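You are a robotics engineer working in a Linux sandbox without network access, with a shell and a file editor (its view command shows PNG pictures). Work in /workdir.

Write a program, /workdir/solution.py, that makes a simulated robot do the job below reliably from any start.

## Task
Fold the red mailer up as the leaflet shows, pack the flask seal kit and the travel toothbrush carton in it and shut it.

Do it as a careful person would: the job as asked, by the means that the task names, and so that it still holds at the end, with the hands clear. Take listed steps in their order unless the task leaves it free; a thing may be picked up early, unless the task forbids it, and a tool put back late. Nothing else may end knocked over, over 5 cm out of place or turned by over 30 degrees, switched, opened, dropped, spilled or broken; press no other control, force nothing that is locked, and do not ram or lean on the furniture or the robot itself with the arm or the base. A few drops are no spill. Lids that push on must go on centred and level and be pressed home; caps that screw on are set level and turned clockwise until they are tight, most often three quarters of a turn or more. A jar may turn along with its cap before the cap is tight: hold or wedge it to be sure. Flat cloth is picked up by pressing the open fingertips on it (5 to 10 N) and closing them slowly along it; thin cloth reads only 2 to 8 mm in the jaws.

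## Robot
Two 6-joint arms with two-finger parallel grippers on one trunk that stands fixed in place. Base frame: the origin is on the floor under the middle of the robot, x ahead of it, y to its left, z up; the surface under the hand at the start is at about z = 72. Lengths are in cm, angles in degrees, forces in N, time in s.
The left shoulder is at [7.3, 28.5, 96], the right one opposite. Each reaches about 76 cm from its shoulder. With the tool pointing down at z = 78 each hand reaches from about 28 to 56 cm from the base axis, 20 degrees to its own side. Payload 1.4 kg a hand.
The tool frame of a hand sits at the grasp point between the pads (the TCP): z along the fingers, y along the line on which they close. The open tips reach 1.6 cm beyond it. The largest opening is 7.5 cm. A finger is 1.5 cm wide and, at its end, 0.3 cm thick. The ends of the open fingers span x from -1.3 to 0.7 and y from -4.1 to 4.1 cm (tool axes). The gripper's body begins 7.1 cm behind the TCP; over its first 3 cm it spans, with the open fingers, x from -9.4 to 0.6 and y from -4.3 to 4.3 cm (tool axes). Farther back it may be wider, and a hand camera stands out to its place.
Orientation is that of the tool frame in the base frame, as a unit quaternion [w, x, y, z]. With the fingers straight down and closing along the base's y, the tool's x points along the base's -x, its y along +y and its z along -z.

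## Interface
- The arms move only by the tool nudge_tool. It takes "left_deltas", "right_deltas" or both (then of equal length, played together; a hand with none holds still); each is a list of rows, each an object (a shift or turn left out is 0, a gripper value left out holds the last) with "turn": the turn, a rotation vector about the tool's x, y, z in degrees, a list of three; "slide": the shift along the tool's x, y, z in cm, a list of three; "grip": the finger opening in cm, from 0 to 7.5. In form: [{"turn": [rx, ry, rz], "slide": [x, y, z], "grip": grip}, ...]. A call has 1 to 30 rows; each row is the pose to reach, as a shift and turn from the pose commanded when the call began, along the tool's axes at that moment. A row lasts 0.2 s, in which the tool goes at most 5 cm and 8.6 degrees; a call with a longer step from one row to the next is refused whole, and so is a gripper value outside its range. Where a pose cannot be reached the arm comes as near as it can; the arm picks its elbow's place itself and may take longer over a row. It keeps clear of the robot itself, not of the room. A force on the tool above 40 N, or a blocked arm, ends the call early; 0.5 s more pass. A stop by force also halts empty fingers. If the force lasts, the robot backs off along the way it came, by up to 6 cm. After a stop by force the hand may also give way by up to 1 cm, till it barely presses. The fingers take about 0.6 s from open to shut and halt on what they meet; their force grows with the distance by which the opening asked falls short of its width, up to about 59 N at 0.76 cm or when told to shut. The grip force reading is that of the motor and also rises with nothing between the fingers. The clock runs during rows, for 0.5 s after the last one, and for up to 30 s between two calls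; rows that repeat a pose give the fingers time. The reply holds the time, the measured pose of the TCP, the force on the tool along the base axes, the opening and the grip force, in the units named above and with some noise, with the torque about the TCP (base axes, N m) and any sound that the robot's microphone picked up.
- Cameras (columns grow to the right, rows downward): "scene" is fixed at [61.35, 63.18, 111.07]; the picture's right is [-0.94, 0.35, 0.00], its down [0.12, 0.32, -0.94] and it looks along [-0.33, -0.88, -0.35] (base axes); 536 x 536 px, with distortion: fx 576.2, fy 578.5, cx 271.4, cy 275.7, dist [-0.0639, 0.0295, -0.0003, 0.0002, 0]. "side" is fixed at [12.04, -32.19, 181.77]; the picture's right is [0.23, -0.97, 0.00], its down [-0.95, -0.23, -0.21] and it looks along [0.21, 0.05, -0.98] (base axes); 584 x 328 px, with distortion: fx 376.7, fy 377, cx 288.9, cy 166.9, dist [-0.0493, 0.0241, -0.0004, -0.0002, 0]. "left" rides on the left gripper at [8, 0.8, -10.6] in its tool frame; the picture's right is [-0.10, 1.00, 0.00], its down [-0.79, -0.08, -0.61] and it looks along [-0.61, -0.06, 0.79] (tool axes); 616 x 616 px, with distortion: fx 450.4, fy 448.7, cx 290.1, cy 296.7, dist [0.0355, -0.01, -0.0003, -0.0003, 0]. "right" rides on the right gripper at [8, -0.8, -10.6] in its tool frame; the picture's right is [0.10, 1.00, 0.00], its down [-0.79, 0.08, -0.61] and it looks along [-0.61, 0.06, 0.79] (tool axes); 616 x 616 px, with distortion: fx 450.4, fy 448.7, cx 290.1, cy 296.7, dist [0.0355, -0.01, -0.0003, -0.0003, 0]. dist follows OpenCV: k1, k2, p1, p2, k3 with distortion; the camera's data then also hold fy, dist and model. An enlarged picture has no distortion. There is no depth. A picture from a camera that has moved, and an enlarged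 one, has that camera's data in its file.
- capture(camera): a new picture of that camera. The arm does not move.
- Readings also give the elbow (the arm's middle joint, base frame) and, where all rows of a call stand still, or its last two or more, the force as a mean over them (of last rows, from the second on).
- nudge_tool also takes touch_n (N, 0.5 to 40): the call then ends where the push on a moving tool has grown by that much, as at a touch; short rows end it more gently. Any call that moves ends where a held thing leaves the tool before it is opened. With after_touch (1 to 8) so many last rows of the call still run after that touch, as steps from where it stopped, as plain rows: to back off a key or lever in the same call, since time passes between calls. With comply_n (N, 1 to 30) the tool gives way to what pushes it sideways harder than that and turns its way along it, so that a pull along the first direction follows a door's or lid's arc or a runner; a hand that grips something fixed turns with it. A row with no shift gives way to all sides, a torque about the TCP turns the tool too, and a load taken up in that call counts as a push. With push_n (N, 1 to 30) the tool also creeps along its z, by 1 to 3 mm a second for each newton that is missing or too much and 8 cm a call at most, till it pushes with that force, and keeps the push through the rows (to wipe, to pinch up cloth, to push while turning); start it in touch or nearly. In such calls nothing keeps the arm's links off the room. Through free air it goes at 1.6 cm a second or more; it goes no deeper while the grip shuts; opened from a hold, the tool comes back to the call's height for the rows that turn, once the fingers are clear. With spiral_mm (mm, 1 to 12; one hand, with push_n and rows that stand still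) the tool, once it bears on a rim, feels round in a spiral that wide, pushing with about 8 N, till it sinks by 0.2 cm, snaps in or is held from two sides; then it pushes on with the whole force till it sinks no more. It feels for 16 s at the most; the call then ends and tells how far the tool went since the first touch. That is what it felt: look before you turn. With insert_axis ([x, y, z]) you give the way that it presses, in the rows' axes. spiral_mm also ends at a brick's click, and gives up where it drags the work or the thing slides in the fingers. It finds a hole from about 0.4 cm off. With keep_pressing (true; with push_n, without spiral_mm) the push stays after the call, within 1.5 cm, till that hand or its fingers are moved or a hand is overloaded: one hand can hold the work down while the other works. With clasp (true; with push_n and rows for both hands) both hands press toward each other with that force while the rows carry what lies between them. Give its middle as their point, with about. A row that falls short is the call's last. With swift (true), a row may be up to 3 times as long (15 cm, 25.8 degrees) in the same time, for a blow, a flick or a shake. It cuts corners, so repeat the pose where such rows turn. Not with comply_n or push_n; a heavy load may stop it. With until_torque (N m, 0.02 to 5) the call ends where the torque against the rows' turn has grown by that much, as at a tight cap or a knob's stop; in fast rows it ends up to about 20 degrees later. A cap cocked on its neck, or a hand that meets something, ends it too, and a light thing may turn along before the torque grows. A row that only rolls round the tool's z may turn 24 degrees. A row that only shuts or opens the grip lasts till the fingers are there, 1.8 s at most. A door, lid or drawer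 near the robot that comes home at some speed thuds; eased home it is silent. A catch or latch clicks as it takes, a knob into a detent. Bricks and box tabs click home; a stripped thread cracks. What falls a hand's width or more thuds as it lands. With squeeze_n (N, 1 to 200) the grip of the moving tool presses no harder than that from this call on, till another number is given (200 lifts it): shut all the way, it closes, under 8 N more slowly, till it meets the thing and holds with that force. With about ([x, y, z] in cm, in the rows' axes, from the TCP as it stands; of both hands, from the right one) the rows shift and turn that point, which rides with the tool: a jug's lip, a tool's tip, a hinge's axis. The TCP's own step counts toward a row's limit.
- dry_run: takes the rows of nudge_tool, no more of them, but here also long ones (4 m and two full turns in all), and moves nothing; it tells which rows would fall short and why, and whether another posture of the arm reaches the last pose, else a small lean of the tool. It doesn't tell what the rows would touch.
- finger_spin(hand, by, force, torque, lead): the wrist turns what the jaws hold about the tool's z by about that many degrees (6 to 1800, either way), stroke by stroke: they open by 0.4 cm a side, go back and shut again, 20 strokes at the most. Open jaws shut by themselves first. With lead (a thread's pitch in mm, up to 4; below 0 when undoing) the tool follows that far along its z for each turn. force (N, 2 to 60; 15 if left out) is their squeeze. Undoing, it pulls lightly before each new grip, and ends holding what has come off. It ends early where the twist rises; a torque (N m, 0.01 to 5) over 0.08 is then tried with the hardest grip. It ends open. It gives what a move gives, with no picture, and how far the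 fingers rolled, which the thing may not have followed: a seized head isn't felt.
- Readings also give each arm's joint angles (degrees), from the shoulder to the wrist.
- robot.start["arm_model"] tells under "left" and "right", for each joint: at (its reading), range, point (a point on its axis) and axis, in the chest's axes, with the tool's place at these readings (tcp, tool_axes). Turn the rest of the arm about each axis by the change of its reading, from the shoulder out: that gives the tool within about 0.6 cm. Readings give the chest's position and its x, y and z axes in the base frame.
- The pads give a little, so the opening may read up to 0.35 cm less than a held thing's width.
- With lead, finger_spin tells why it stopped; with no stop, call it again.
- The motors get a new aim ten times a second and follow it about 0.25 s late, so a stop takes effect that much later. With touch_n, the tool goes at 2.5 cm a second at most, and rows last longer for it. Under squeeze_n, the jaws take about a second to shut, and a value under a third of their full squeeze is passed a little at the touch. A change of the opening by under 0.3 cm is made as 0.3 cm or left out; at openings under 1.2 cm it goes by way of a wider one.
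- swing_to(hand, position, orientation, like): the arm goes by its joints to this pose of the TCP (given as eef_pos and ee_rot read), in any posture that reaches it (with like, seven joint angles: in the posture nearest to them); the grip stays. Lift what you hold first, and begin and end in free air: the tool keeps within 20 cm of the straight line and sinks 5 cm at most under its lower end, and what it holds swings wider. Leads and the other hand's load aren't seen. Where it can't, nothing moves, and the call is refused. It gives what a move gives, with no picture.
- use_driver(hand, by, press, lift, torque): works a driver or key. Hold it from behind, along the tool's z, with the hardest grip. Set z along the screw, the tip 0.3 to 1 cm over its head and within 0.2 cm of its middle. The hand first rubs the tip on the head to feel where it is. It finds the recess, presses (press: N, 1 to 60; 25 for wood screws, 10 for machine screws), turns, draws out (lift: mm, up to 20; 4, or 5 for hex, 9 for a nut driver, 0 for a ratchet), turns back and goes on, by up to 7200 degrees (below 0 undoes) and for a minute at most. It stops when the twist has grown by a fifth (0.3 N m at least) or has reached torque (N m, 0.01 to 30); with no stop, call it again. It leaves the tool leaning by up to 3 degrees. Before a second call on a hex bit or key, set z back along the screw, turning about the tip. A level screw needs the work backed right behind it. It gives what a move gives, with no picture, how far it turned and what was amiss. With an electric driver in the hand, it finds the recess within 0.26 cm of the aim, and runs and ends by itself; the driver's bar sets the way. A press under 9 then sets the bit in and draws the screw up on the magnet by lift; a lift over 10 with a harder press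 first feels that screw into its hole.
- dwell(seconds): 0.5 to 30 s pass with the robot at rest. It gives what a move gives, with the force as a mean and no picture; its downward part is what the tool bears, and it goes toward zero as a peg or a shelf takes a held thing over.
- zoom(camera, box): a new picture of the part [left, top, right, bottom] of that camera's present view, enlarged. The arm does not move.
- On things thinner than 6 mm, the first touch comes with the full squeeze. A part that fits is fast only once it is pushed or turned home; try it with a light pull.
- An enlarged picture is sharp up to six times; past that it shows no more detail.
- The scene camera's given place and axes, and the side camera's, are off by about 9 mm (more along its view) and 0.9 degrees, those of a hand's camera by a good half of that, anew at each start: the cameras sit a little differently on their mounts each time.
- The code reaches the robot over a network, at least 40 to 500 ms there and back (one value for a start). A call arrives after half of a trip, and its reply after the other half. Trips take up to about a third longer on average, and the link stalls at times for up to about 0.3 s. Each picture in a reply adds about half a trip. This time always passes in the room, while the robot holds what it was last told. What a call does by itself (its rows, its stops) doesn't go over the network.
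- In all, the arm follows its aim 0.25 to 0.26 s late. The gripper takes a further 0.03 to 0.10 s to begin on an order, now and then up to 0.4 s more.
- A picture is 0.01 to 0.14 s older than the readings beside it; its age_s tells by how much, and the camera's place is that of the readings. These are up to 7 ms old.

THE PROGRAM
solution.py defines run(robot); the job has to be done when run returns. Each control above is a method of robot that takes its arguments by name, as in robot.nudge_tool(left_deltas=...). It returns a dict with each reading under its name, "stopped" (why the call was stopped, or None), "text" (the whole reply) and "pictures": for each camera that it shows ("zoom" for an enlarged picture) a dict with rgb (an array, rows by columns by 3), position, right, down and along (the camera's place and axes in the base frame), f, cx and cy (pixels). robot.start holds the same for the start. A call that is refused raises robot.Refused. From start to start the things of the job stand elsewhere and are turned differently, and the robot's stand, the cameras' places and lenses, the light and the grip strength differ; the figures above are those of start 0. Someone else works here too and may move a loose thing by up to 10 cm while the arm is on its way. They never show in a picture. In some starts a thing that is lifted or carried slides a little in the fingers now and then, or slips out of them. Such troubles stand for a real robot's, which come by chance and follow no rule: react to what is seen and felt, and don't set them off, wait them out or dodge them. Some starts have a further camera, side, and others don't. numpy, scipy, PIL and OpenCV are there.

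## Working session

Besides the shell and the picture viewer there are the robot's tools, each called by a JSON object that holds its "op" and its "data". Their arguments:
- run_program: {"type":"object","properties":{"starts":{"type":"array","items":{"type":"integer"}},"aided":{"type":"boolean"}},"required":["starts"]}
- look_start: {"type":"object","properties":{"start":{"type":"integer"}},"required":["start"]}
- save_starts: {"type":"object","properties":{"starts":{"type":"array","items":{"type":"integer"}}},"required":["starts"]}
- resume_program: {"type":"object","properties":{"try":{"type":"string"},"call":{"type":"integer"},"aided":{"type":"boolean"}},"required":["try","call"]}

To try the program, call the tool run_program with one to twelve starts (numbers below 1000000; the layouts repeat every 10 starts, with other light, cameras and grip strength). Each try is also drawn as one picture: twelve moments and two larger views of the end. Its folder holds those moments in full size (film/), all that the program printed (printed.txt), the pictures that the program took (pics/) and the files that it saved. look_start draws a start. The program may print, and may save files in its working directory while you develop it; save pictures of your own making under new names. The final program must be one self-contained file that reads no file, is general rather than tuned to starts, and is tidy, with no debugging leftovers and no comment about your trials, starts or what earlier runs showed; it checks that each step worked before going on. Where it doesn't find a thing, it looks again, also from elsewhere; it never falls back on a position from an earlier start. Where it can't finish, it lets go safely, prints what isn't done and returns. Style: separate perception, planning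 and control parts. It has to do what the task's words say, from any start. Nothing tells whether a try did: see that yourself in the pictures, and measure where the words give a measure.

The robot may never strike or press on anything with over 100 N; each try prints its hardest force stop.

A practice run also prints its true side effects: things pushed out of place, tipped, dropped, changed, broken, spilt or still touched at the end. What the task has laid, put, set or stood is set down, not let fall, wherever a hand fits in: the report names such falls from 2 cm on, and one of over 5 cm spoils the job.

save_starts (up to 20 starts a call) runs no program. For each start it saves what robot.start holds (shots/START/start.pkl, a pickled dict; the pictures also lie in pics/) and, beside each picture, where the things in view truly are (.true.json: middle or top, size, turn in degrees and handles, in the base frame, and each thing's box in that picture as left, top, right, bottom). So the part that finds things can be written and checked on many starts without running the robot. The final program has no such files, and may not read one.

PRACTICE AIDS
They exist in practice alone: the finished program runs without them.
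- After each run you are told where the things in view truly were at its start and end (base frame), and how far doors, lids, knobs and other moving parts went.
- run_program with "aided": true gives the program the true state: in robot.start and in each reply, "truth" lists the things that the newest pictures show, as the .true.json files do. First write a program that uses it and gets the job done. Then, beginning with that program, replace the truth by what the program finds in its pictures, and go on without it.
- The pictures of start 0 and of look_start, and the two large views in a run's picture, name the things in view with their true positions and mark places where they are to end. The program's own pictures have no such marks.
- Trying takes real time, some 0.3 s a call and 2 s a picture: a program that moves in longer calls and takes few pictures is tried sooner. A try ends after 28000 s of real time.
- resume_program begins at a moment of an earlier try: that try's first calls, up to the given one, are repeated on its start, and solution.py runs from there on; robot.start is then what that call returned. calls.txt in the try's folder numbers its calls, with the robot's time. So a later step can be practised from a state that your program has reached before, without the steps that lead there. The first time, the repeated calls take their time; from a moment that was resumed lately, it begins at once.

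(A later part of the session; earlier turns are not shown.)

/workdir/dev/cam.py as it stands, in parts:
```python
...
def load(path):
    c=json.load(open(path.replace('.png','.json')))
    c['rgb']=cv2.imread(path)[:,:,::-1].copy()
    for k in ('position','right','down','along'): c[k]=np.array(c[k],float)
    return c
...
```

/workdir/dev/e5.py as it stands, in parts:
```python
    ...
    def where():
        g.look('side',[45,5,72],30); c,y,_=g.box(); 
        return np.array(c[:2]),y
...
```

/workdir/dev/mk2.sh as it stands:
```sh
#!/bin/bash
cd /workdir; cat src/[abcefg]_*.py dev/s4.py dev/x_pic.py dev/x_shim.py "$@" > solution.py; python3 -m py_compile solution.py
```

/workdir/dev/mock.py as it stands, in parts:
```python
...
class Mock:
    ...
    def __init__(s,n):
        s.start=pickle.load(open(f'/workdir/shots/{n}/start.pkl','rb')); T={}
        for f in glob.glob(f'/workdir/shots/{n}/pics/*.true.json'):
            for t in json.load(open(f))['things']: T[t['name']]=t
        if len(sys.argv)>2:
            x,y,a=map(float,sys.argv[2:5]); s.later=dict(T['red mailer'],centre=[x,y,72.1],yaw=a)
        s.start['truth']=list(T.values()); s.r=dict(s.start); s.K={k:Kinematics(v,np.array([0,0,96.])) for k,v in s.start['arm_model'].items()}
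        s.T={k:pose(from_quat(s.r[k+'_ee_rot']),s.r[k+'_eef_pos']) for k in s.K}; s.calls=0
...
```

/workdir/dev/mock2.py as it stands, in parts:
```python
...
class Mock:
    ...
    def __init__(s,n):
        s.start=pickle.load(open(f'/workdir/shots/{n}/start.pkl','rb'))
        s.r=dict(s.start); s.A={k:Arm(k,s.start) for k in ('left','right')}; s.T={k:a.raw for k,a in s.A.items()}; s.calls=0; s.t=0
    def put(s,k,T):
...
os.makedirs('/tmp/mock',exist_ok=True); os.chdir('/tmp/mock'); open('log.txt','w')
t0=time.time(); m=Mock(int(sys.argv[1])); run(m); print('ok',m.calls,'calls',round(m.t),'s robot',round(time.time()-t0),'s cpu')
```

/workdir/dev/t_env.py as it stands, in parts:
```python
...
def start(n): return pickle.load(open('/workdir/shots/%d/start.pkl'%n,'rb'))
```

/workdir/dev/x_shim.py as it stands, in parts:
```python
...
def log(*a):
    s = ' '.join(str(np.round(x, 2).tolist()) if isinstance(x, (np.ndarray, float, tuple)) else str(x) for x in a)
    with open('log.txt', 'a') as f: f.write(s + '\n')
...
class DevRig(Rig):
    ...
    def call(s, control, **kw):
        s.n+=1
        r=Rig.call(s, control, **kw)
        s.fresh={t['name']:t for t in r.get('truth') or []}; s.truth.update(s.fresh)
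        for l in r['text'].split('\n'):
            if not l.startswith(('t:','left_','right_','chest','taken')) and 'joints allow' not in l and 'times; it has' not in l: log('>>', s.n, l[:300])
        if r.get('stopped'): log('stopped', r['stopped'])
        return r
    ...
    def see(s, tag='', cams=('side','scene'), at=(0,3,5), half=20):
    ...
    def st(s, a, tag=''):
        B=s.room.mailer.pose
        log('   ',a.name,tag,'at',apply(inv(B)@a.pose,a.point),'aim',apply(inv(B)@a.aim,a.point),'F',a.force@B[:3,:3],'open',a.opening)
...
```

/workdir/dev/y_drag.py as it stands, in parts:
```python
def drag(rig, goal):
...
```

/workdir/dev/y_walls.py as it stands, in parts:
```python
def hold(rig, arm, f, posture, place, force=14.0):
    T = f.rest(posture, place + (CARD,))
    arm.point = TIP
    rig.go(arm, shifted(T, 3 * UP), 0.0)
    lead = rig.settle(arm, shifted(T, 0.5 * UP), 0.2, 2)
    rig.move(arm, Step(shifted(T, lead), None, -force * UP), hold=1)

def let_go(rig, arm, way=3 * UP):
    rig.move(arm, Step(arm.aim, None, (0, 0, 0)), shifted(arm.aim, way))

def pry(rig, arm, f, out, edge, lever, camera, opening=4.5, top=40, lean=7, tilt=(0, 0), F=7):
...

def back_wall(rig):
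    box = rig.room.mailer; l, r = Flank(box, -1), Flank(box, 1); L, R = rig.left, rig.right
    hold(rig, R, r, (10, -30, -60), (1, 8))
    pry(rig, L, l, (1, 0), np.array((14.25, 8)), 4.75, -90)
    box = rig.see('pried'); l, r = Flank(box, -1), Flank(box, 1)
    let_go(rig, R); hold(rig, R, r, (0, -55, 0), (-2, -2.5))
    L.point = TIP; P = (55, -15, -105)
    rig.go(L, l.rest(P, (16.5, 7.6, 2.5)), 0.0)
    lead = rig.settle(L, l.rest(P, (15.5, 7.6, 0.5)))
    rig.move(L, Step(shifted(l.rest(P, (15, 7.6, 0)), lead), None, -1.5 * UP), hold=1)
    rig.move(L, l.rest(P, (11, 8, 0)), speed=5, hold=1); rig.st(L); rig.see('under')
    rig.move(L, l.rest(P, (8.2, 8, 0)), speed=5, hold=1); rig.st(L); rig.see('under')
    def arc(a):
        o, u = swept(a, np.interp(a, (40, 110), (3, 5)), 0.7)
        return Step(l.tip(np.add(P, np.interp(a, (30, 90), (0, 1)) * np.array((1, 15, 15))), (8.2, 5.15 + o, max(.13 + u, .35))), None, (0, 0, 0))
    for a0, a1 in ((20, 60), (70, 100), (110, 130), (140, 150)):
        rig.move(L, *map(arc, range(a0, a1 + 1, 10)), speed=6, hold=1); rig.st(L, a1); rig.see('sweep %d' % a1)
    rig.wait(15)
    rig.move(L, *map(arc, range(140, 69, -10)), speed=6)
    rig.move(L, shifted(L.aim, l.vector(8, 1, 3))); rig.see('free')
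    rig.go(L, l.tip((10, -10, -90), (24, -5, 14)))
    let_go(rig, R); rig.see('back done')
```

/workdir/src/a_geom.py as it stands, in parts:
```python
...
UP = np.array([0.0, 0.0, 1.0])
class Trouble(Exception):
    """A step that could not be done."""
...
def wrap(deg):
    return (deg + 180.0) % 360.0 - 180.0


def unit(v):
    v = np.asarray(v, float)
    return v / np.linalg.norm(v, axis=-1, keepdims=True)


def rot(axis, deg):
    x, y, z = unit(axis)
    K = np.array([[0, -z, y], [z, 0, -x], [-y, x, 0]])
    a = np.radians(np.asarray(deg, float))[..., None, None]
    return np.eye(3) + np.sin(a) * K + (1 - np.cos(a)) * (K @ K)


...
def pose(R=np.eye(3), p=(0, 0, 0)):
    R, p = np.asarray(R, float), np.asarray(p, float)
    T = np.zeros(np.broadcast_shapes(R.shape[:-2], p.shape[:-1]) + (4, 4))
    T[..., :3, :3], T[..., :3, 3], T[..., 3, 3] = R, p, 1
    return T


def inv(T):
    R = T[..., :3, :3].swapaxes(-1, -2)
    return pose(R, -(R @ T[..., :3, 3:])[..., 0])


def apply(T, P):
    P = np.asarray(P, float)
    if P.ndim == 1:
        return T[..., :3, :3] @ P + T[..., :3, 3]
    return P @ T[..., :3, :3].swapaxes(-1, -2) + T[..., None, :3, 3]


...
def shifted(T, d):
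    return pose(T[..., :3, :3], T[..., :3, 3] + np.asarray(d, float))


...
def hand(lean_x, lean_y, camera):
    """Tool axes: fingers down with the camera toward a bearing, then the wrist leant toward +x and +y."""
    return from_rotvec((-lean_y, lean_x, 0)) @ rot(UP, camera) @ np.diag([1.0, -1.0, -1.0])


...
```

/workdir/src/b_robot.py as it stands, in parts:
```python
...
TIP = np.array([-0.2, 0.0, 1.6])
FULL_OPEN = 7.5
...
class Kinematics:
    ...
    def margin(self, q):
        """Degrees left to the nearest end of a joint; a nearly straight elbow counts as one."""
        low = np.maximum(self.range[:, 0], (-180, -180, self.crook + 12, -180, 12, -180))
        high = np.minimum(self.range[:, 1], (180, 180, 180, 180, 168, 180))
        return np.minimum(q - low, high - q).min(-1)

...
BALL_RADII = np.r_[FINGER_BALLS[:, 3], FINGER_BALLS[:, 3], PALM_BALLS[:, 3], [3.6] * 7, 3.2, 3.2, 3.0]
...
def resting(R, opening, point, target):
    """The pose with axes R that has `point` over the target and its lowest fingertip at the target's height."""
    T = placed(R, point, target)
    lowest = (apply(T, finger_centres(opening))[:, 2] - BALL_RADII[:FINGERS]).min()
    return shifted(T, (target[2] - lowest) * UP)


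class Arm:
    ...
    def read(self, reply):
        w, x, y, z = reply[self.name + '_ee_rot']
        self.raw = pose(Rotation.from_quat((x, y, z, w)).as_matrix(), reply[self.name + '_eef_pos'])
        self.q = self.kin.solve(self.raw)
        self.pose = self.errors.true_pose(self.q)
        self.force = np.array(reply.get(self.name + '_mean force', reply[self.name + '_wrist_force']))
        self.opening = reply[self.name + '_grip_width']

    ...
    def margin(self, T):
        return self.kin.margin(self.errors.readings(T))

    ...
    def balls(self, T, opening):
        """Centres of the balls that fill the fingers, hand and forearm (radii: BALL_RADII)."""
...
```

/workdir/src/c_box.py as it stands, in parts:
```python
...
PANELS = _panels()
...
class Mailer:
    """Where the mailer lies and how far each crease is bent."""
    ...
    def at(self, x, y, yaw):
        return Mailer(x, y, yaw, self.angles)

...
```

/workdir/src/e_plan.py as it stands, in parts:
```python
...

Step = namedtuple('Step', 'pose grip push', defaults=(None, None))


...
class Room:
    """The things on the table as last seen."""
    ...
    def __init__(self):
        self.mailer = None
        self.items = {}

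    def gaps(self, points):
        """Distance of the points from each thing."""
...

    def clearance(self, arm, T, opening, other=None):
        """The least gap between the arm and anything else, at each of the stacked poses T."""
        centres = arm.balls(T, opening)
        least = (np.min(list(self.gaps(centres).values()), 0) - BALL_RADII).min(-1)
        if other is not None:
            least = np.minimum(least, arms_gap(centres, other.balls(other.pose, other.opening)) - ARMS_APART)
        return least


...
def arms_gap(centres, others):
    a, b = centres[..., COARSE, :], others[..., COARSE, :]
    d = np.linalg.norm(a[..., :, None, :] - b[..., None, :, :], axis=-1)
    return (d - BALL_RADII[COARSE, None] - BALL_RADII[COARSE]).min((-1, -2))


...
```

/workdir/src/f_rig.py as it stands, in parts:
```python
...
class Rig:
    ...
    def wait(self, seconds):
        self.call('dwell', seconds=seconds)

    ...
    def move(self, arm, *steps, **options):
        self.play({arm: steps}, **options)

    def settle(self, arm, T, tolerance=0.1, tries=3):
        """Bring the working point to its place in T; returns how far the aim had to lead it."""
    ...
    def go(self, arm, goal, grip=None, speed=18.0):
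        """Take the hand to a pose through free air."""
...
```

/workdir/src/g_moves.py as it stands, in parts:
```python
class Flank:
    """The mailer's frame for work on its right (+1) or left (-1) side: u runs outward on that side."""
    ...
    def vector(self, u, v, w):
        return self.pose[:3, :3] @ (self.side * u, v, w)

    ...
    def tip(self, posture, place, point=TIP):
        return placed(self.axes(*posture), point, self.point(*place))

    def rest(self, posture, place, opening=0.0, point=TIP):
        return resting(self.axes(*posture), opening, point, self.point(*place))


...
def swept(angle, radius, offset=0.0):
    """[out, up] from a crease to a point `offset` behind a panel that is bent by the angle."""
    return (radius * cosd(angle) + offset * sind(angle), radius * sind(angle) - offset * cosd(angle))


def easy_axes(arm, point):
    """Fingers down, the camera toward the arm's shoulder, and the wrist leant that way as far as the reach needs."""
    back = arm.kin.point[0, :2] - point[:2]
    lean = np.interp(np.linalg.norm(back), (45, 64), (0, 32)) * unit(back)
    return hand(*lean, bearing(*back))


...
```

```bash
cd /workdir; cat dev/t_env.py dev/t_chk.py dev/v.py dev/lg; cat dev/lib_fit0.py; cat dev/e1.py; head -c 2500 dev/s4.py
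```

```text
# offline environment: all of src, plus a start
import sys,os,glob,json,pickle,time
for _f in sorted(glob.glob('/workdir/src/[a-g]_*.py')): exec(compile(open(_f).read(),_f,'exec'))
np.set_printoptions(suppress=True,linewidth=220,precision=2)
def start(n): return pickle.load(open('/workdir/shots/%d/start.pkl'%n,'rb'))
exec(open('/workdir/dev/t_env.py').read())
st=start(4); L,R=Arm('left',st),Arm('right',st); room=Room()
def chk(tag,arm,T,op,box,other=None,skip=1.2,n=4):
    room.mailer=box
    C=arm.balls(T,op); G={k:(g-BALL_RADII) for k,g in room.gaps(C).items()}
    far=BALL_DEPTH<1.6-skip
    s=sorted((G[k][far].min(),k,int(np.flatnonzero(far)[G[k][far].argmin()])) for k in G)[:n]
    tips=sorted((G[k][~far].min(),k) for k in G)[:2]
    def part(i): return 'f%.0f'%(1.6-BALL_DEPTH[i]) if i<FINGERS else ('cam' if FINGERS+20<=i<FINGERS+26 else 'palm' if i<FINGERS+20 else 'arm')
    q=arm.errors.readings(T)
    print('%-10s m%4.0f q%s | %s | tip %s %s'%(tag,arm.margin(T),np.round(q).astype(int),' '.join('%s:%.1f(%s)'%(k,g,part(i)) for g,k,i in s),' '.join('%s:%.1f'%(k,g) for g,k in tips),'' if other is None else '| arms %.1f'%arms_gap(C,other[0].balls(other[1],other[2]))))
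import itertools
def best(tag,arm,f,keys,op=0,other=None,lus=range(-20,61,10),lvs=range(-50,21,10),cams=range(-180,180,15),n=4,skip=2.0,rest=False):
    P=list(itertools.product(lus,lvs,cams)); Rs=np.array([f.axes(*p) for p in P]); cl=np.full(len(P),9.); mg=np.full(len(P),99.); ag=np.full(len(P),99.)
    for place,box in keys:
        room.mailer=box
        T=pose(Rs,f.point(*place)-Rs@TIP); C=arm.balls(T,op)
        g=(np.min(list(room.gaps(C).values()),0)-BALL_RADII)[:,BALL_DEPTH<1.6-skip].min(1)
        cl=np.minimum(cl,g); mg=np.minimum(mg,arm.margin(T))
        if other: ag=np.minimum(ag,arms_gap(C,other[0].balls(other[1],other[2])))
    s=np.minimum(np.minimum(cl,mg/20),ag/4)+0.001*mg
    print(tag,' | '.join('%s c%.1f m%.0f a%.1f'%(P[i],cl[i],mg[i],ag[i]) for i in np.argsort(-s)[:n]))
exec(open('/workdir/dev/tools.py').read())
# v.py run cols size idx...
n=int(sys.argv[1]); cols=int(sys.argv[2]); sz=int(sys.argv[3])
fs=[f for f in sorted(glob.glob(rundir(n)+'/pics/*.png')) if not os.path.basename(f).startswith('000')]
idx=eval('np.r_[%s]'%sys.argv[4]) if len(sys.argv)>4 else range(len(fs))
idx=[i for i in idx if i<len(fs)]
ims=[np.clip(255*(cv2.imread(fs[i])[:,:,::-1]/255.)**0.75,0,255).astype(np.uint8) for i in idx]
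h=int(sz*max(i.shape[0]/i.shape[1] for i in ims))
montage(ims,cols,size=(sz,min(h,sz)),labels=['%d:%s'%(i,os.path.basename(fs[i])[:-4]) for i in idx]); print(len(fs),'pictures')
#!/bin/bash
d=$(ls -d /workdir/runs/* | tail -1); [ -n "$1" ] && d=$(ls -d /workdir/runs/$(printf %03d $1)_*); cat $(find $d -name log.txt)

def _samples(step=0.35):
    out = {}
    for name, (_, _, _, outline) in PANELS.items():
        o = np.array(outline, float)
        P, N = [], []
        loops = [o]
        if name == 'base':
            loops += [np.array([(s * 9.2 + du, dv) for du, dv in ((-.245, -1.08), (-.245, 1.08), (.245, 1.08), (.245, -1.08))]) for s in (1, -1)]
        for loop in loops:
            for a, b in zip(loop, np.roll(loop, -1, 0)):
                length = np.linalg.norm(b - a)
                n = max(1, int(length / step))
                for t in (np.arange(n) + .5) / n:
                    P.append(a + t * (b - a)); N.append((b - a) / length)
        out[name] = np.array(P), np.array(N)
    return out
SAMPLES = _samples()

def prepare(pic):
    f = cv2.GaussianBlur(pic.rgb.astype(np.float32), (0, 0), 0.8)
    total = f.sum(2) + 12
    pic.share = f[..., 0] / total
    pic.red = f[..., 0] - 0.55 * (f[..., 1] + f[..., 2])
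    dark = ((total < 230) & (pic.share < 0.45)).astype(np.uint8)
    pic.dark = cv2.dilate(cv2.morphologyEx(dark, cv2.MORPH_OPEN, np.ones((9, 9), np.uint8)), np.ones((9, 9), np.uint8))

def sample(img, px):
    px = px.astype(np.float32)
    return cv2.remap(img, px[..., 0], px[..., 1], cv2.INTER_LINEAR, borderMode=cv2.BORDER_REPLICATE)

def flat_points():
    P, D = [], []
    for name, (p, d) in SAMPLES.items():
        for a, t in zip(p, d):
            o = a + 0.12 * np.array([t[1], -t[0]])
            slot = abs(abs(o[0]) - 9.2) < .245 and abs(o[1]) < 1.08
            o2 = a + 0.42 * np.array([t[1], -t[0]])
            if slot or all(cv2.pointPolygonTest(np.array(v[3], np.float32), tuple(x), False) < 0 for v in PANELS.values() for x in (o, o2)):
                P.append([*a, CARD]); D.append([*t, 0])
    return np.array(P), np.array(D)
FP, FD = flat_points()

def fit_flat(pic, B, ranges=(60, 60, 40, 30, 20, 12, 8, 5, 4, 3)):
    prepare(pic)
    P = apply(B, FP); O = apply(B, FP + 0.05 * FD)
    T0 = pic.pose.copy(); x = np.zeros(6)
    def cam(x): return T0 @ pose(from_rotvec(x[3:]), x[:3])
    for R in ranges:
        pic.pose = cam(x)
        px = pic.project(P); t = pic.project(O) - px; t /= np.linalg.norm(t, axis=1)[:, None] + 1e-9
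        n = np.c_[-t[:, 1], t[:, 0]]
        ok = (px > 4).all(1) & (px < [pic.w - 5, pic.h - 5]).all(1)
        k = np.arange(-R - 2, R + 3)
        line = px[ok, None] + k[None, :, None] * n[ok, None]
        red = sample(pic.red, line); share = sample(pic.share, line); dark = sample(pic.dark, line)
        g = (red[:, 1:-3] - red[:, 3:-1])
        good = (share[:, :-4] > .47) & (share[:, 4:] < .5) & (dark[:, 2:-2] == 0) & (g > 8)
        good[:, 1:-1] &= (g[:, 1:-1] >= g[:, :-2]) & (g[:, 1:-1] >= g[:, 2:]); good[:, 0] = good[:, -1] = False
        cost = np.where(good, np.abs(k[2:-2]), 1e9); j = cost.argmin(1); i = np.arange(len(j)); has = good[i, j]
        i, j = i[has], j[has]
        sub = 0.5 * (g[i, j - 1] - g[i, j + 1]) / (g[i, j - 1] - 2 * g[i, j] + g[i, j + 1] - 1e-6)
        idx = np.flatnonzero(ok)[i]; tgt = px[idx] + (k[2:-2][j] + sub)[:, None] * n[idx]
        def res(x): return ((pic.to_pixels(apply(inv(cam(x)), P[idx])) - tgt) * n[idx]).sum(1)
        for it in range(4):
            r = res(x); J = np.array([(res(x + 1e-3 * e) - r) / 1e-3 for e in np.eye(6)]).T
            s = max(0.5, R / 4); w = 1 / (1 + (r / s) ** 2) / (s * s * 4)
            W = np.diag(1 / np.array([1.2] * 3 + [4.] * 3) ** 2)
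            H = J.T @ (J * w[:, None]) + W
            x = x - np.linalg.solve(H, J.T @ (w * r) + W @ x)
    pic.pose = cam(x); r = res(x)
    return len(r), np.median(np.abs(r)), np.sqrt(np.diag(np.linalg.inv(H)))
def run(robot):
    g=Rig(robot); rng=np.random.default_rng(1)
    c=np.array(g.box()[0])
    for a,sg in ((g.L,1),(g.R,-1)):
        home=a.meas.copy()
        k=0
        while k<22:
            p=c+[rng.uniform(-12,4),rng.uniform(-12,12),rng.uniform(8,18)]
            az=math.degrees(math.atan2(p[1]-30*sg,p[0]-6))
            R=rot([0,0,1],az)@rot([0,1,0],-rng.uniform(-10,45))@rot([1,0,0],rng.uniform(-30,30))@DOWN@rot([0,0,1],rng.uniform(-100,100))
            T=pose(R,p)
            q,e=a.kin.solve(T,[0,40,70,60,90,0])
            if e>0.05 or a.kin.margin(q)<5: continue
            cam=apply(T,[8,0,-10.6]); d=R@[-0.61,0,0.79]
            if d[2]>-0.6: continue
            hit=cam+d*(72-cam[2])/d[2]
            if np.linalg.norm(hit[:2]-c[:2]-[4,0])>14 or apply(T,[-9.4,0,-7])[2]<80: continue
            try: g.swing(a,T)
            except robot.Refused as e: log(e); continue
            k+=1
            g.dwell(0.5)
            g.shot(a.side)
            log(a.side,a.q,q,gap(a.meas,T),a.force)
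        g.swing(a,home)

MODEL={'left': {'at': [-43.82, 24.37, 0.0, 83.59, 72.27, 91.29, -43.52], 'range': [[-148.0, 173.0], [-88.0, 118.0], [0.0, 0.0], [2.0, 175.0], [-88.0, 88.0], [2.0, 178.0], [-118.0, 118.0]], 'point': [[6.0, 30.0, -4.09], [7.44, 31.38, 0.0], [7.44, 31.38, 0.0], [15.3, 38.93, 24.05], [33.45, 56.34, 22.2], [36.28, 59.06, 14.79], [33.37, 56.37, 11.27]], 'axis': [[0.0, 0.0, -1.0], [-0.6924, 0.7215, 0.0], [0.0, 0.0, 0.0], [-0.6924, 0.7215, 0.0], [-0.6924, 0.7215, 0.0], [0.7215, 0.6924, -0.0039], [0.0184, -0.0135, 0.9997]], 'slides': [False, False, False, False, False, False, False], 'tcp': [28.73, 56.53, -1.74], 'tool_axes': [[-0.9998, -0.0053, 0.0183], [-0.0051, 0.9999, 0.0136], [-0.0184, 0.0135, -0.9997]]}, 'right': {'at': [-27.99, 25.93, 0.0, 83.58, 69.66, 90.91, -27.88], 'range': [[-148.0, 173.0], [-88.0, 118.0], [0.0, 0.0], [2.0, 175.0], [-88.0, 88.0], [2.0, 178.0], [-118.0, 118.0]], 'point': [[6.0, -30.0, -4.09], [7.77, -30.94, 0.0], [7.77, -30.94, 0.0], [17.96, -36.35, 23.74], [40.12, -48.13, 21.22], [43.7, -50.04, 13.88], [40.24, -48.26, 10.29]], 'axis': [[0.0, 0.0, 1.0], [0.4693, 0.8831, 0.0], [0.0, 0.0, 0.0], [0.4693, 0.8831, 0.0], [0.4693, 0.8831, 0.0], [-0.883, 0.4692, -0.0145], [0.0054, -0.0208, -0.9998]], 'slides': [False, False, False, False, False, False, False], 'tcp': [35.91, -48.52, -2.83], 'tool_axes': [[-1.0, 0.002, -0.0054], [0.0021, 0.9998, -0.0208], [0.0054, -0.0208, -0.9998]]}}
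CAMS={'scene': {'position': [46.81, 101.78, 118.1], 'right': [-0.9989, -0.0465, 0.0], 'down': [-0.0173, 0.3714, -0.9283], 'along': [0.0432, -0.9273, -0.3718], 'f': 673.2, 'cx': 271.4, 'cy': 275.7, 'fy': 675.8, 'dist': [-0.0639, 0.0295, -0.0003, 0.0002, 0.0], 'model': 'radial', 'age_s': 0.085, 'shape': (536, 536, 3)}, 'right': {'position': [28.02, -49.08, 103.72], 'right': [-0.0972, 0.9951, -0.0206], 'down': [0.7836, 0.0893, 0.6147], 'along': [0.6135, 0.0437, -0.7884], 'f': 450.4, 'cx': 290.1, 'cy': 296.7, 'fy': 448.7, 'dist': [0.0355, -0.01, -0.0003, -0.0003, 0.0], 'model': 'radial', 'age_s': 0.022, 'shape': (616, 616, 3)}, 'left': {'position': [20.96, 57.15, 105.0], 'right': [0.0908, 0.9958, 0.0122], 'down': [0.7987, -0.0802, 0.5963], 'along': [0.5948, -0.0443, -0.8026], 'f': 450.4, 'cx': 290.1, 'cy': 296.7, 'fy': 448.7, 'dist': [0.0355, -0.01, -0.0003, -0.0003, 0.0], 'model': 'radial', 'age_s': 0.033, 'shape': (616, 616, 3)}, 'side': {'position': [27.47, -21.2, 184.62], 'right': [0.6473, -0.7622, 0.0], 'down': [-0.7364, -0.6254, -0.2582], 'along': [0.1968, 0.1671
```

View /workdir/start0/pics/000_scene.png

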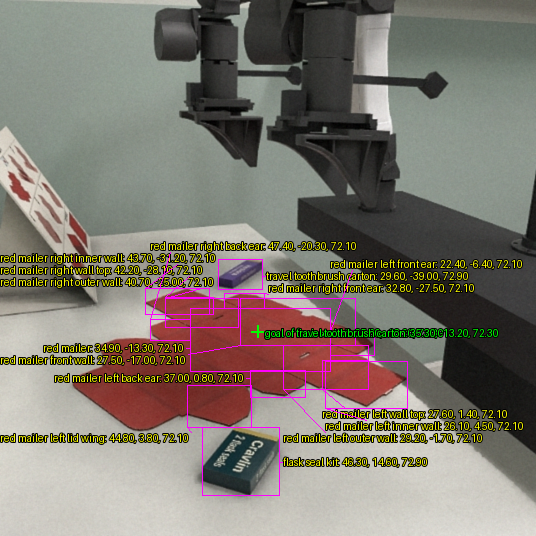

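```bash
cd /workdir; cat >> src/g_moves.py <<'EOF'


def item_grasps(item):
    """Tool poses, in the item's frame, that take it across its width."""
    return [resting(hand(lean, tilt, camera), item.size[1], TIP, (0, 0, 0.35 - item.size[2] / 2))
            for camera in (0, 180) for lean in (0, -15, 15, -30, 30) for tilt in (0, -8, 8)]


def plan_carry(room, arms, start, grasps, goals, opening):
    """The arm, grasp and goal with which a thing is moved most easily; `room` is without that thing."""
    options = []
    for arm in arms:
        for grasp in grasps:
            T = np.array([start] + list(goals)) @ grasp
            ease = np.minimum(arm.margin(T), arm.margin(shifted(T, 5 * UP))).clip(max=25)
            ease = np.minimum(ease, 30 * room.clearance(arm, T, opening, skip='table'))
            upright = 0.1 * np.degrees(np.arccos(-grasp[2, 2]))
            options += [(min(ease[0], e) - upright - 0.3 * i, arm, grasp, goals[i]) for i, e in enumerate(ease[1:])]
    return max(options, key=lambda option: option[0])
EOF
python3 - <<'EOF'
import re
p='/workdir/src/e_plan.py'; s=open(p).read()
s=s.replace('''    def clearance(self, arm, T, opening, other=None):
        """The least gap between the arm and anything else, at each of the stacked poses T."""
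        centres = arm.balls(T, opening)
        least = (np.min(list(self.gaps(centres).values()), 0) - BALL_RADII).min(-1)''','''    def clearance(self, arm, T, opening, other=None, skip=()):
        """The least gap between the arm and anything else, at each of the stacked poses T."""
        centres = arm.balls(T, opening)
        least = (np.min([g for name, g in self.gaps(centres).items() if name not in skip], 0) - BALL_RADII).min(-1)''')
s=s.replace("Step = namedtuple('Step', 'pose grip push', defaults=(None, None))","Step = namedtuple('Step', 'pose grip push', defaults=(None, None))\nItem = namedtuple('Item', 'pose size')")
open(p,'w').write(s)
p='/workdir/src/g_moves.py'; s=open(p).read()
s=s.replace("skip='table'","skip=['table']")
open(p,'w').write(s)
EOF
cat > dev/y_items.py <<'EOF'

ITEMS = {'kit': ('flask seal kit', (7.5, 5.2, 1.8)), 'carton': ('travel toothbrush carton', (12.5, 3.2, 1.8))}
def true_items(rig):
    for k, (n, size) in ITEMS.items():
        if n in rig.truth:
            t = rig.truth[n]; rig.room.items[k] = Item(pose(rot(UP, t['yaw']), t['centre']), np.array(size))
            log('   item', k, t['centre'], t['yaw'], t['tilt'], t.get('size'))
def begin(robot):
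    room = Room(); rig = DevRig(robot, room)
    rig.truth = {t['name']: t for t in robot.start.get('truth') or []}
    t = rig.truth.get('red mailer')
    room.mailer = Mailer(*t['centre'][:2], t['yaw']) if t else Mailer(45.6, 6.1, -102.4)
    true_items(rig)
    return rig
def move_item(rig, name, goals):
    item = rig.room.items.pop(name); opening = min(FULL_OPEN, item.size[1] + 2.5)
    ease, arm, grasp, goal = plan_carry(rig.room, rig.arms, item.pose, item_grasps(item), goals, opening)
    log('carry', name, arm.name, ease, goal[:3, 3])
    rig.room.items[name] = item; arm.point = TIP
    T = item.pose @ grasp
    rig.go(arm, shifted(T, 4 * UP), opening)
    lead = rig.settle(arm, shifted(T, 2.2 * UP), 0.2, 2)
    rig.move(arm, shifted(T, lead), hold=1, speed=6)
    rig.move(arm, Step(arm.aim, 0.0), hold=3, squeeze_n=12); log('   held', arm.opening, apply(arm.pose, TIP), apply(T, TIP))
    del rig.room.items[name]
    held = inv(item.pose) @ arm.pose
    rig.move(arm, shifted(arm.aim, 2 * UP))
    G = goal @ held
    rig.go(arm, shifted(G, 2 * UP), speed=12)
    lead = rig.settle(arm, shifted(G, 0.6 * UP), 0.2, 2)
    rig.move(arm, shifted(G, lead - 0.1 * UP), hold=1, speed=5); log('   down', arm.opening, apply(arm.pose, TIP), apply(G, TIP))
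    rig.move(arm, Step(arm.aim, opening), hold=2, squeeze_n=200)
    rig.move(arm, shifted(arm.aim, 4 * UP))
    rig.room.items[name] = Item(goal, item.size)
EOF
python3 - <<'EOF'
s=open('/workdir/dev/y_walls.py').read()
s=s[:s.index('def back_wall')]
s+='''def back_wall(rig):
    f = Flank(rig.room.mailer, 1); L, R = rig.left, rig.right
    hold(rig, L, f, (0, -58, 0), (0, -3))
    pry(rig, R, f, (0, 1), np.array((0, 27.2)), 5.9, 0, top=50)
    box = rig.see('pried'); f = Flank(box, 1)
    R.point = TIP; P = (0, 55, 0)
    rig.go(R, f.rest(P, (0, 29.5, 2.5)), 0.0)
    lead = rig.settle(R, f.rest(P, (0, 28.5, 0.6)))
    rig.move(R, *[shifted(f.rest(P, (0, v, w)), lead) for v, w in ((27, .4), (24.5, 1.0))], speed=5, hold=1); rig.st(R); rig.see('under')
    rig.move(R, *[f.tip(P, (0, v, w)) for v, w in ((22.5, 5), (19, 8.5))], speed=8, hold=1); rig.st(R); rig.see('up')
    rig.move(R, f.tip(P, (0, 14.5, 10)), f.tip((0, 50, 0), (0, 10, 8)), f.tip((0, 45, 0), (0, 7.3, 5.2)), speed=8, hold=1); rig.st(R); rig.see('up')
    def arc(a):
        o, u = swept(a, 5, 0.5)
        return f.tip((0, np.interp(a, (80, 140), (45, 40)), 0), (0, 5.15 + o, .13 + u))
    for a0, a1 in ((80, 110), (120, 130), (140, 148)):
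        rig.move(R, *map(arc, np.linspace(a0, a1, 4)), speed=6, hold=1); rig.st(R, a1); rig.see('sweep %d' % a1)
    rig.wait(15)
    rig.move(R, *map(arc, range(140, 69, -10)), speed=6)
    rig.move(R, shifted(R.aim, f.vector(0, 4, 1))); rig.see('free')
    let_go(rig, L); rig.see('back done')

def front_wall(rig):
    f = Flank(rig.room.mailer, 1); L, R = rig.left, rig.right
    rig.go(L, f.tip((0, -10, 0), (-2.5, -18, 6)))
    hold(rig, R, f, (35, -6, 0), (5, 2.6))
    pry(rig, L, f, (0, -1), np.array((-2.5, -11.45)), 6.3, 0, opening=2.5, top=45, lean=9)
    box = rig.see('pried'); f = Flank(box, 1)
    L.point = TIP; P = (0, -50, 0)
    rig.go(L, f.rest(P, (0, -13.5, 2.5)), 0.0)
    lead = rig.settle(L, f.rest(P, (0, -12.5, 0.6)))
    rig.move(L, *[shifted(f.rest(P, (0, v, w)), lead) for v, w in ((-11.5, .4), (-9.3, .6))], speed=5, hold=1); rig.st(L); rig.see('under')
    def arc(a):
        o, u = swept(a, 4.5, 0.5)
        return f.tip((0, -np.interp(a, (30, 140), (50, 45)), 0), (0, -5.15 - o, .13 + u))
    for a0, a1 in ((25, 70), (80, 110), (120, 130), (140, 148)):
        rig.move(L, *map(arc, np.linspace(a0, a1, 4)), speed=6, hold=1); rig.st(L, a1); rig.see('sweep %d' % a1)
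    rig.wait(15)
    rig.move(L, *map(arc, range(140, 69, -10)), speed=6)
    rig.move(L, shifted(L.aim, f.vector(0, -4, 1))); rig.see('free')
    let_go(rig, R); rig.see('front done')
'''
open('/workdir/dev/y_walls.py','w').write(s)
EOF
cat > dev/e9.py <<'EOF'

def run(robot):
    rig = begin(robot)
    try:
        move_item(rig, 'carton', [pose(rot(UP, a), (42, -42, 72.9)) for a in (0, 180)])
        rig.call('capture', camera='side'); true_items(rig)
        drag(rig, (44, 10, 180))
        back_wall(rig)
        front_wall(rig)
    except Trouble as e:
        log('TROUBLE', e); rig.see('end')
EOF
python3 - <<'EOF'
p='/workdir/dev/mock2.py'; s=open(p).read()
if 'true.json' not in s:
    s=s.replace("        s.r=dict(s.start);","        s.start['truth']=[t for f in glob.glob(f'/workdir/shots/{n}/pics/*.true.json') for t in (lambda j: j if isinstance(j,list) else j['things'])(json.load(open(f)))]\n        s.r=dict(s.start,truth=[]);")
    s=s.replace("print('ok',","print(open('log.txt').read()[-int(sys.argv[2]):] if len(sys.argv)>2 else ''); print('ok',")
open(p,'w').write(s)
EOF
head -c 600 shots/4/pics/*scene*.true.json; echo; dev/mk2.sh dev/y_items.py dev/y_drag.py dev/y_walls.py dev/e9.py && python3 dev/mock2.py 4 3000
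```

```text
{"time_s": 0.0, "things": [{"name": "red mailer", "centre": [45.6, 6.1, 72.1], "size": [19.6, 10.3, 0.3], "yaw": -102.0, "tilt": 0, "foot_top_z": [72.0, 72.3], "box": [249, 298, 341, 360]}, {"name": "flask seal kit", "centre": [56.2, 40.2, 72.9], "size": [7.5, 5.2, 1.8], "yaw": -168.0, "tilt": 0, "foot_top_z": [72.0, 73.8], "box": [169, 432, 241, 481]}, {"name": "red mailer inside", "top": [46.0, 6.0, 72.3], "size": [15.2, 7.6], "yaw": -102.0}, {"name": "travel toothbrush carton", "centre": [52.6, -21.5, 72.9], "size": [12.5, 3.2, 1.8], "yaw": -156.0, "tilt": 0, "foot_top_z": [72.0, 73.8], "bo
mock: short left [ 9. 85. 22. 68. 87. -4.]
mock: short left [ 9. 87. 14. 75. 87. -4.]
mock: short left [ 8. 81. 16. 77. 87. -4.]
mock: short left [ 8. 84. 14. 76. 85. -3.]
   item kit [56.2, 40.2, 72.9] -168.0 0 [7.5, 5.2, 1.8]
   item carton [52.6, -21.5, 72.9] -156.0 0 [12.5, 3.2, 1.8]
carry carton right 21.7 [42.0, -42.0, 72.9]
>> 1 
>> 2 
>> 3 
>> 4 
>> 5 
>> 6 
>> 7 
   held 0.0 [52.32, -21.55, 72.25] [52.6, -21.5, 72.63]
>> 8 
>> 9 
>> 10 
>> 11 
>> 12 
>> 13 
   down 0.0 [41.37, -41.82, 71.78] [41.72, -41.93, 72.25]
>> 14 
>> 15 
>> 16 
   item kit [56.2, 40.2, 72.9] -168.0 0 [7.5, 5.2, 1.8]
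   item carton [52.6, -21.5, 72.9] -156.0 0 [12.5, 3.2, 1.8]
>> 17 
>> 18 
>> 19 
>> 20 
>> 21 
    left down at [-15.84, -7.42, -0.7] aim [-16.05, -7.1, -0.02] F [0.26, -0.25, -0.1] open 0.0
    right down at [16.33, 6.68, -0.88] aim [16.05, 7.1, 0.01] F [-0.12, 0.08, -0.6] open 0.0
>> 22 
    left end at [-13.93, -4.1, -0.49] aim [-14.85, -5.9, 0.09] F [0.34, 0.11, -0.1] open 0.0
    right end at [14.1, 4.18, -0.1] aim [14.85, 5.9, -0.02] F [-0.12, -0.07, -0.6] open 0.0
>> 23 
    left end at [-14.8, -6.29, -0.53] aim [-15.77, -7.7, 0.09] F [0.34, 0.11, -0.1] open 0.0
    right end at [14.52, 6.04, 0.25] aim [15.6, 7.62, -0.02] F [-0.12, -0.07, -0.6] open 0.0
>> 24 
wanted 44.0 10.0 -164.4
>> 25 
#25 dragged box 44.0 10.0 -164 
>> 26 
>> 27 
>> 28 
>> 29 
>> 30 
>> 31 
>> 32 
>> 33 
>> 34 
    right pushed at [0.52, 23.04, -0.58] aim [0.0, 27.2, -0.0] F [-0.12, -0.07, -0.6] open 4.5
>> 35 
    right top at [0.5, 21.93, 3.59] aim [0.0, 25.09, 4.52] F [-0.12, -0.07, -0.6] open 4.5
>> 36 
#36 pry box 44.0 10.0 -164 
>> 37 
>> 38 
>> 39 
#39 pried box 44.0 10.0 -164 
TROUBLE a pose is out of the right arm's reach
>> 40 
>> 41 
#41 end box 44.0 10.0 -164 

ok 41 calls 72 s robot 1 s cpu
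```

```bash
cd /workdir; sed -i "s/if not l.startswith(('t:'/if l and not l.startswith(('t:'/" dev/x_shim.py; cat > /tmp/t1.py <<'EOF'
exec(open('/workdir/dev/t_chk.py').read())
def keys(box):
    f=Flank(box,1)
    K=[(L,f.rest((0,-58,0),(0,-3,.3))),(R,f.rest((0,7,0),(0,25.7,0))),(R,f.rest((0,55,0),(0,29.5,2.5))),(R,f.rest((0,55,0),(0,24.5,1))),(R,f.tip((0,55,0),(0,19,8.5))),(R,f.tip((0,45,0),(0,7.3,5.2))),(R,f.tip((0,40,0),(0,1,3))),
       (R,f.rest((35,-6,0),(5,2.6,.3))),(L,f.rest((0,-9,0),(-2.5,-10.5,0))),(L,f.rest((0,-50,0),(0,-13.5,2.5))),(L,f.tip((0,-45,0),(0,-1.5,3)))]
    return np.array([a.margin(T) for a,T in K])
for yaw in (160,170,180,190,200):
  for x in (38,41,44,47):
    print(yaw,x,' | '.join('%d: %4.0f(%d)'%(y,keys(Mailer(x,y,yaw)).min(),keys(Mailer(x,y,yaw)).argmin()) for y in (0,4,8,12,16,20)))
print(keys(Mailer(44,10,180)))
EOF
python3 /tmp/t1.py
```

```text
160 38 0:   20(0) | 4:   21(0) | 8:   16(9) | 12:   10(9) | 16:  -17(7) | 20:  -48(7)
160 41 0:   19(9) | 4:   13(9) | 8:    7(9) | 12:   -1(9) | 16:  -24(7) | 20:  -56(7)
160 44 0:  -13(9) | 4:  -15(9) | 8:  -19(9) | 12:  -27(9) | 16:  -39(9) | 20:  -65(7)
160 47 0:  -37(9) | 4:  -39(9) | 8:  -44(9) | 12:  -51(9) | 16:  -63(9) | 20:  -76(9)
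170 38 0:   21(0) | 4:   20(0) | 8:   20(0) | 12:   21(0) | 16:   19(9) | 20:  -23(7)
170 41 0:   21(0) | 4:   20(0) | 8:   20(0) | 12:   21(9) | 16:   13(9) | 20:  -31(7)
170 44 0:   20(0) | 4:   20(0) | 8:   20(0) | 12:   13(9) | 16:    1(7) | 20:  -39(7)
170 47 0:    7(8) | 4:   19(8) | 8:   11(9) | 12:   -1(9) | 16:  -20(9) | 20:  -49(7)
180 38 0:   23(4) | 4:   22(0) | 8:   20(0) | 12:   20(0) | 16:   21(0) | 20:   16(7)
180 41 0:   23(4) | 4:   22(0) | 8:   20(0) | 12:   20(0) | 16:   21(0) | 20:    5(7)
180 44 0:   20(2) | 4:   21(0) | 8:   20(0) | 12:   20(0) | 16:   21(0) | 20:  -16(7)
180 47 0:   13(2) | 4:   21(0) | 8:   20(0) | 12:   20(0) | 16:    8(6) | 20:  -26(7)
190 38 0:    7(2) | 4:   16(2) | 8:   23(4) | 12:   21(0) | 16:   20(0) | 20:   20(0)
190 41 0:   -4(2) | 4:    8(2) | 8:   17(2) | 12:   21(0) | 16:   20(0) | 20:    2(6)
190 44 0:  -29(2) | 4:  -16(2) | 8:    5(2) | 12:   15(2) | 16:    0(6) | 20:  -28(6)
190 47 0:  -52(2) | 4:  -39(2) | 8:  -30(2) | 12:  -22(2) | 16:  -30(6) | 20:  -48(6)
200 38 0:  -45(2) | 4:  -33(2) | 8:  -23(2) | 12:  -18(2) | 16:  -15(2) | 20:  -15(6)
200 41 0:  -69(2) | 4:  -57(2) | 8:  -47(2) | 12:  -42(2) | 16:  -39(2) | 20:  -38(2)
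200 44 0:  -89(2) | 4:  -83(2) | 8:  -73(2) | 12:  -67(2) | 16:  -65(2) | 20:  -64(2)
200 47 0: -115(2) | 4: -106(2) | 8:  -99(2) | 12:  -94(2) | 16:  -92(2) | 20:  -91(2)
[20.06 48.79 23.44 23.01 23.83 38.2  45.33 45.88 45.6  29.04 33.5 ]
```

```bash
cd /workdir; python3 - <<'EOF'
p='/workdir/src/g_moves.py'; s=open(p).read()
a=s.index('NOOK = '); b=s.index('def item_grasps')
s=s[:a]+'''Nook = namedtuple('Nook', 'place outward')


def _nook_pairs():
    """Inner corners of the blank's outline that face each other, so that two fingertips can hold it between them."""
    pairs = []
    for s in (1, -1):
        front = Nook(np.array([-14.85 * s, -5.9, 0]), unit((-s, -1, 0)))
        back = Nook(np.array([14.85 * s, 5.9, 0]), unit((s, 1, 0)))
        flap = Nook(np.array([8.9 * s, 21.45, 0]), unit((s, 0.75, 0)))
        notch = Nook(np.array([0, -11.05, 0]), unit((0, -1, 0)))
        for pair in ((front, back), (front, flap), (notch, flap)):
            pairs += [pair, pair[::-1]]
    return pairs


NOOK_PAIRS = _nook_pairs()
SURE_TABLE_X = 33.0


def plan_drag(room, arms, goal):
    """Two fingertips in nooks of the flat blank take it toward the goal, as far as they can in one stroke.

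    Returns the blank's poses and, for each arm, its nook and its poses.
    """
    box = room.mailer
    shift, turn = np.subtract(goal[:2], (box.x, box.y)), wrap(goal[2] - box.yaw)
    count = int(max(np.linalg.norm(shift) / 1.5, abs(turn) / 4)) + 2
    way = [box.at(*((box.x, box.y) + min(1.0, 1.8 * s) * shift), box.yaw + s * turn)
           for s in np.linspace(0, 1, count)]
    options = []
    for nooks in NOOK_PAIRS:
        strokes, ease = {}, np.full(count, 25.0)
        for arm, nook in zip(arms, nooks):
            points = np.array([apply(b.pose, nook.place) for b in way])
            poses = np.array([resting(easy_axes(arm, p), 0.0, TIP, p) for p in points])
            strokes[arm] = nook, poses
            on_table = np.minimum.accumulate(points[:, 0]) >= min(room.table_x, points[0, 0] + 1e9)
            ease = np.minimum(ease, np.where(on_table, arm.margin(poses), 0))
        ease = np.minimum(ease, 2 * arms_gap(*[arm.balls(strokes[arm][1], 0.0) for arm in arms]))
        reached = count if ease.min() > 8 else int((ease > 8).argmin())
        if reached > 1:
            options.append((reached, ease[:reached].min(),
                            {arm: (nook, poses[:reached]) for arm, (nook, poses) in strokes.items()}))
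    if not options:
        raise Trouble('the blank lies where the two hands cannot take hold of it')
    reached, _, strokes = max(options, key=lambda option: option[:2])
    return way[:reached], strokes


'''+s[b:]
s=s.replace("            on_table = np.minimum.accumulate(points[:, 0]) >= min(room.table_x, points[0, 0] + 1e9)\n            ease = np.minimum(ease, np.where(on_table, arm.margin(poses), 0))","            ease = np.minimum(ease, np.where(points[:, 0] > room.table_x + 1, arm.margin(poses), 0))").replace("SURE_TABLE_X = 33.0\n","")
open(p,'w').write(s)
p='/workdir/src/e_plan.py'; s=open(p).read()
s=s.replace("        self.items = {}\n","        self.items = {}\n        self.table_x = 32.0\n")
open(p,'w').write(s)
EOF
cat > /tmp/t2.py <<'EOF'
exec(open('/workdir/dev/t_chk.py').read())
LAY=[(34.9,-13.3,-64),(44.7,-8.7,-168),(45.7,-7.1,-82),(45.6,-2,-33),(45.6,6.1,-102.4),(37.6,-3.2,-121),(44.7,-3.1,180),(45.8,-12.2,-125),(35.9,4.6,-110),(48.8,11.6,-146),(50,0,180),(50,12,-90),(50,-12,-10),(35,12,0),(50,12,0),(35,0,180),(50,-13,180)]
for l in LAY:
    room.mailer=Mailer(*l); out=[]
    room.table_x=min(32,min(apply(room.mailer.pose,np.c_[np.array(p[3]),np.zeros(len(p[3]))])[:,0].min() for p in PANELS.values()))
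    try:
        for k in range(5):
            way,st_=plan_drag(room,(L,R),(43,9,178)); b=room.mailer=way[-1]
            out.append('%s→(%.0f,%.0f,%.0f)'%([tuple(n.place[:2].round().astype(int).tolist()) for n,_ in st_.values()],b.x,b.y,b.yaw))
            if abs(wrap(b.yaw-178))<5 and np.hypot(b.x-43,b.y-9)<2: break
    except Trouble as e: out.append('FAIL')
    print(l,round(room.table_x),*out)
EOF
python3 /tmp/t2.py
```

```text
(34.9, -13.3, -64) 20 [(-15, -6), (9, 21)]→(43,9,178)
(44.7, -8.7, -168) 21 [(0, -11), (9, 21)]→(43,9,178)
(45.7, -7.1, -82) 32 [(-15, -6), (15, 6)]→(43,9,-147) [(0, -11), (9, 21)]→(43,9,178)
(45.6, -2, -33) 24 [(-15, 6), (15, -6)]→(43,9,-151) [(0, -11), (9, 21)]→(43,9,178)
(45.6, 6.1, -102.4) 32 [(-15, -6), (15, 6)]→(43,9,-150) [(0, -11), (9, 21)]→(43,9,178)
(37.6, -3.2, -121) 22 [(0, -11), (9, 21)]→(43,9,178)
(44.7, -3.1, 180) 22 [(0, -11), (9, 21)]→(43,9,178)
(45.8, -12.2, -125) 29 [(0, -11), (9, 21)]→(43,9,178)
(35.9, 4.6, -110) 21 [(0, -11), (9, 21)]→(43,9,178)
(48.8, 11.6, -146) 27 [(0, -11), (9, 21)]→(43,9,178)
(50, 0, 180) 27 [(0, -11), (9, 21)]→(43,9,178)
(50, 12, -90) 32 [(-15, -6), (15, 6)]→(43,9,-148) [(0, -11), (9, 21)]→(43,9,178)
(50, -12, -10) 27 [(-15, 6), (15, -6)]→(43,9,-143) [(0, -11), (9, 21)]→(43,9,178)
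(35, 12, 0) 12 [(15, -6), (-15, 6)]→(43,9,170) [(0, -11), (9, 21)]→(43,9,178)
(50, 12, 0) 27 [(9, 21), (-15, -6)]→(45,10,67) [(15, -6), (-15, 6)]→(43,9,170) [(0, -11), (9, 21)]→(43,9,178)
(35, 0, 180) 12 [(0, -11), (9, 21)]→(43,9,178)
(50, -13, 180) 27 [(15, -6), (-9, 21)]→(43,9,178)
```

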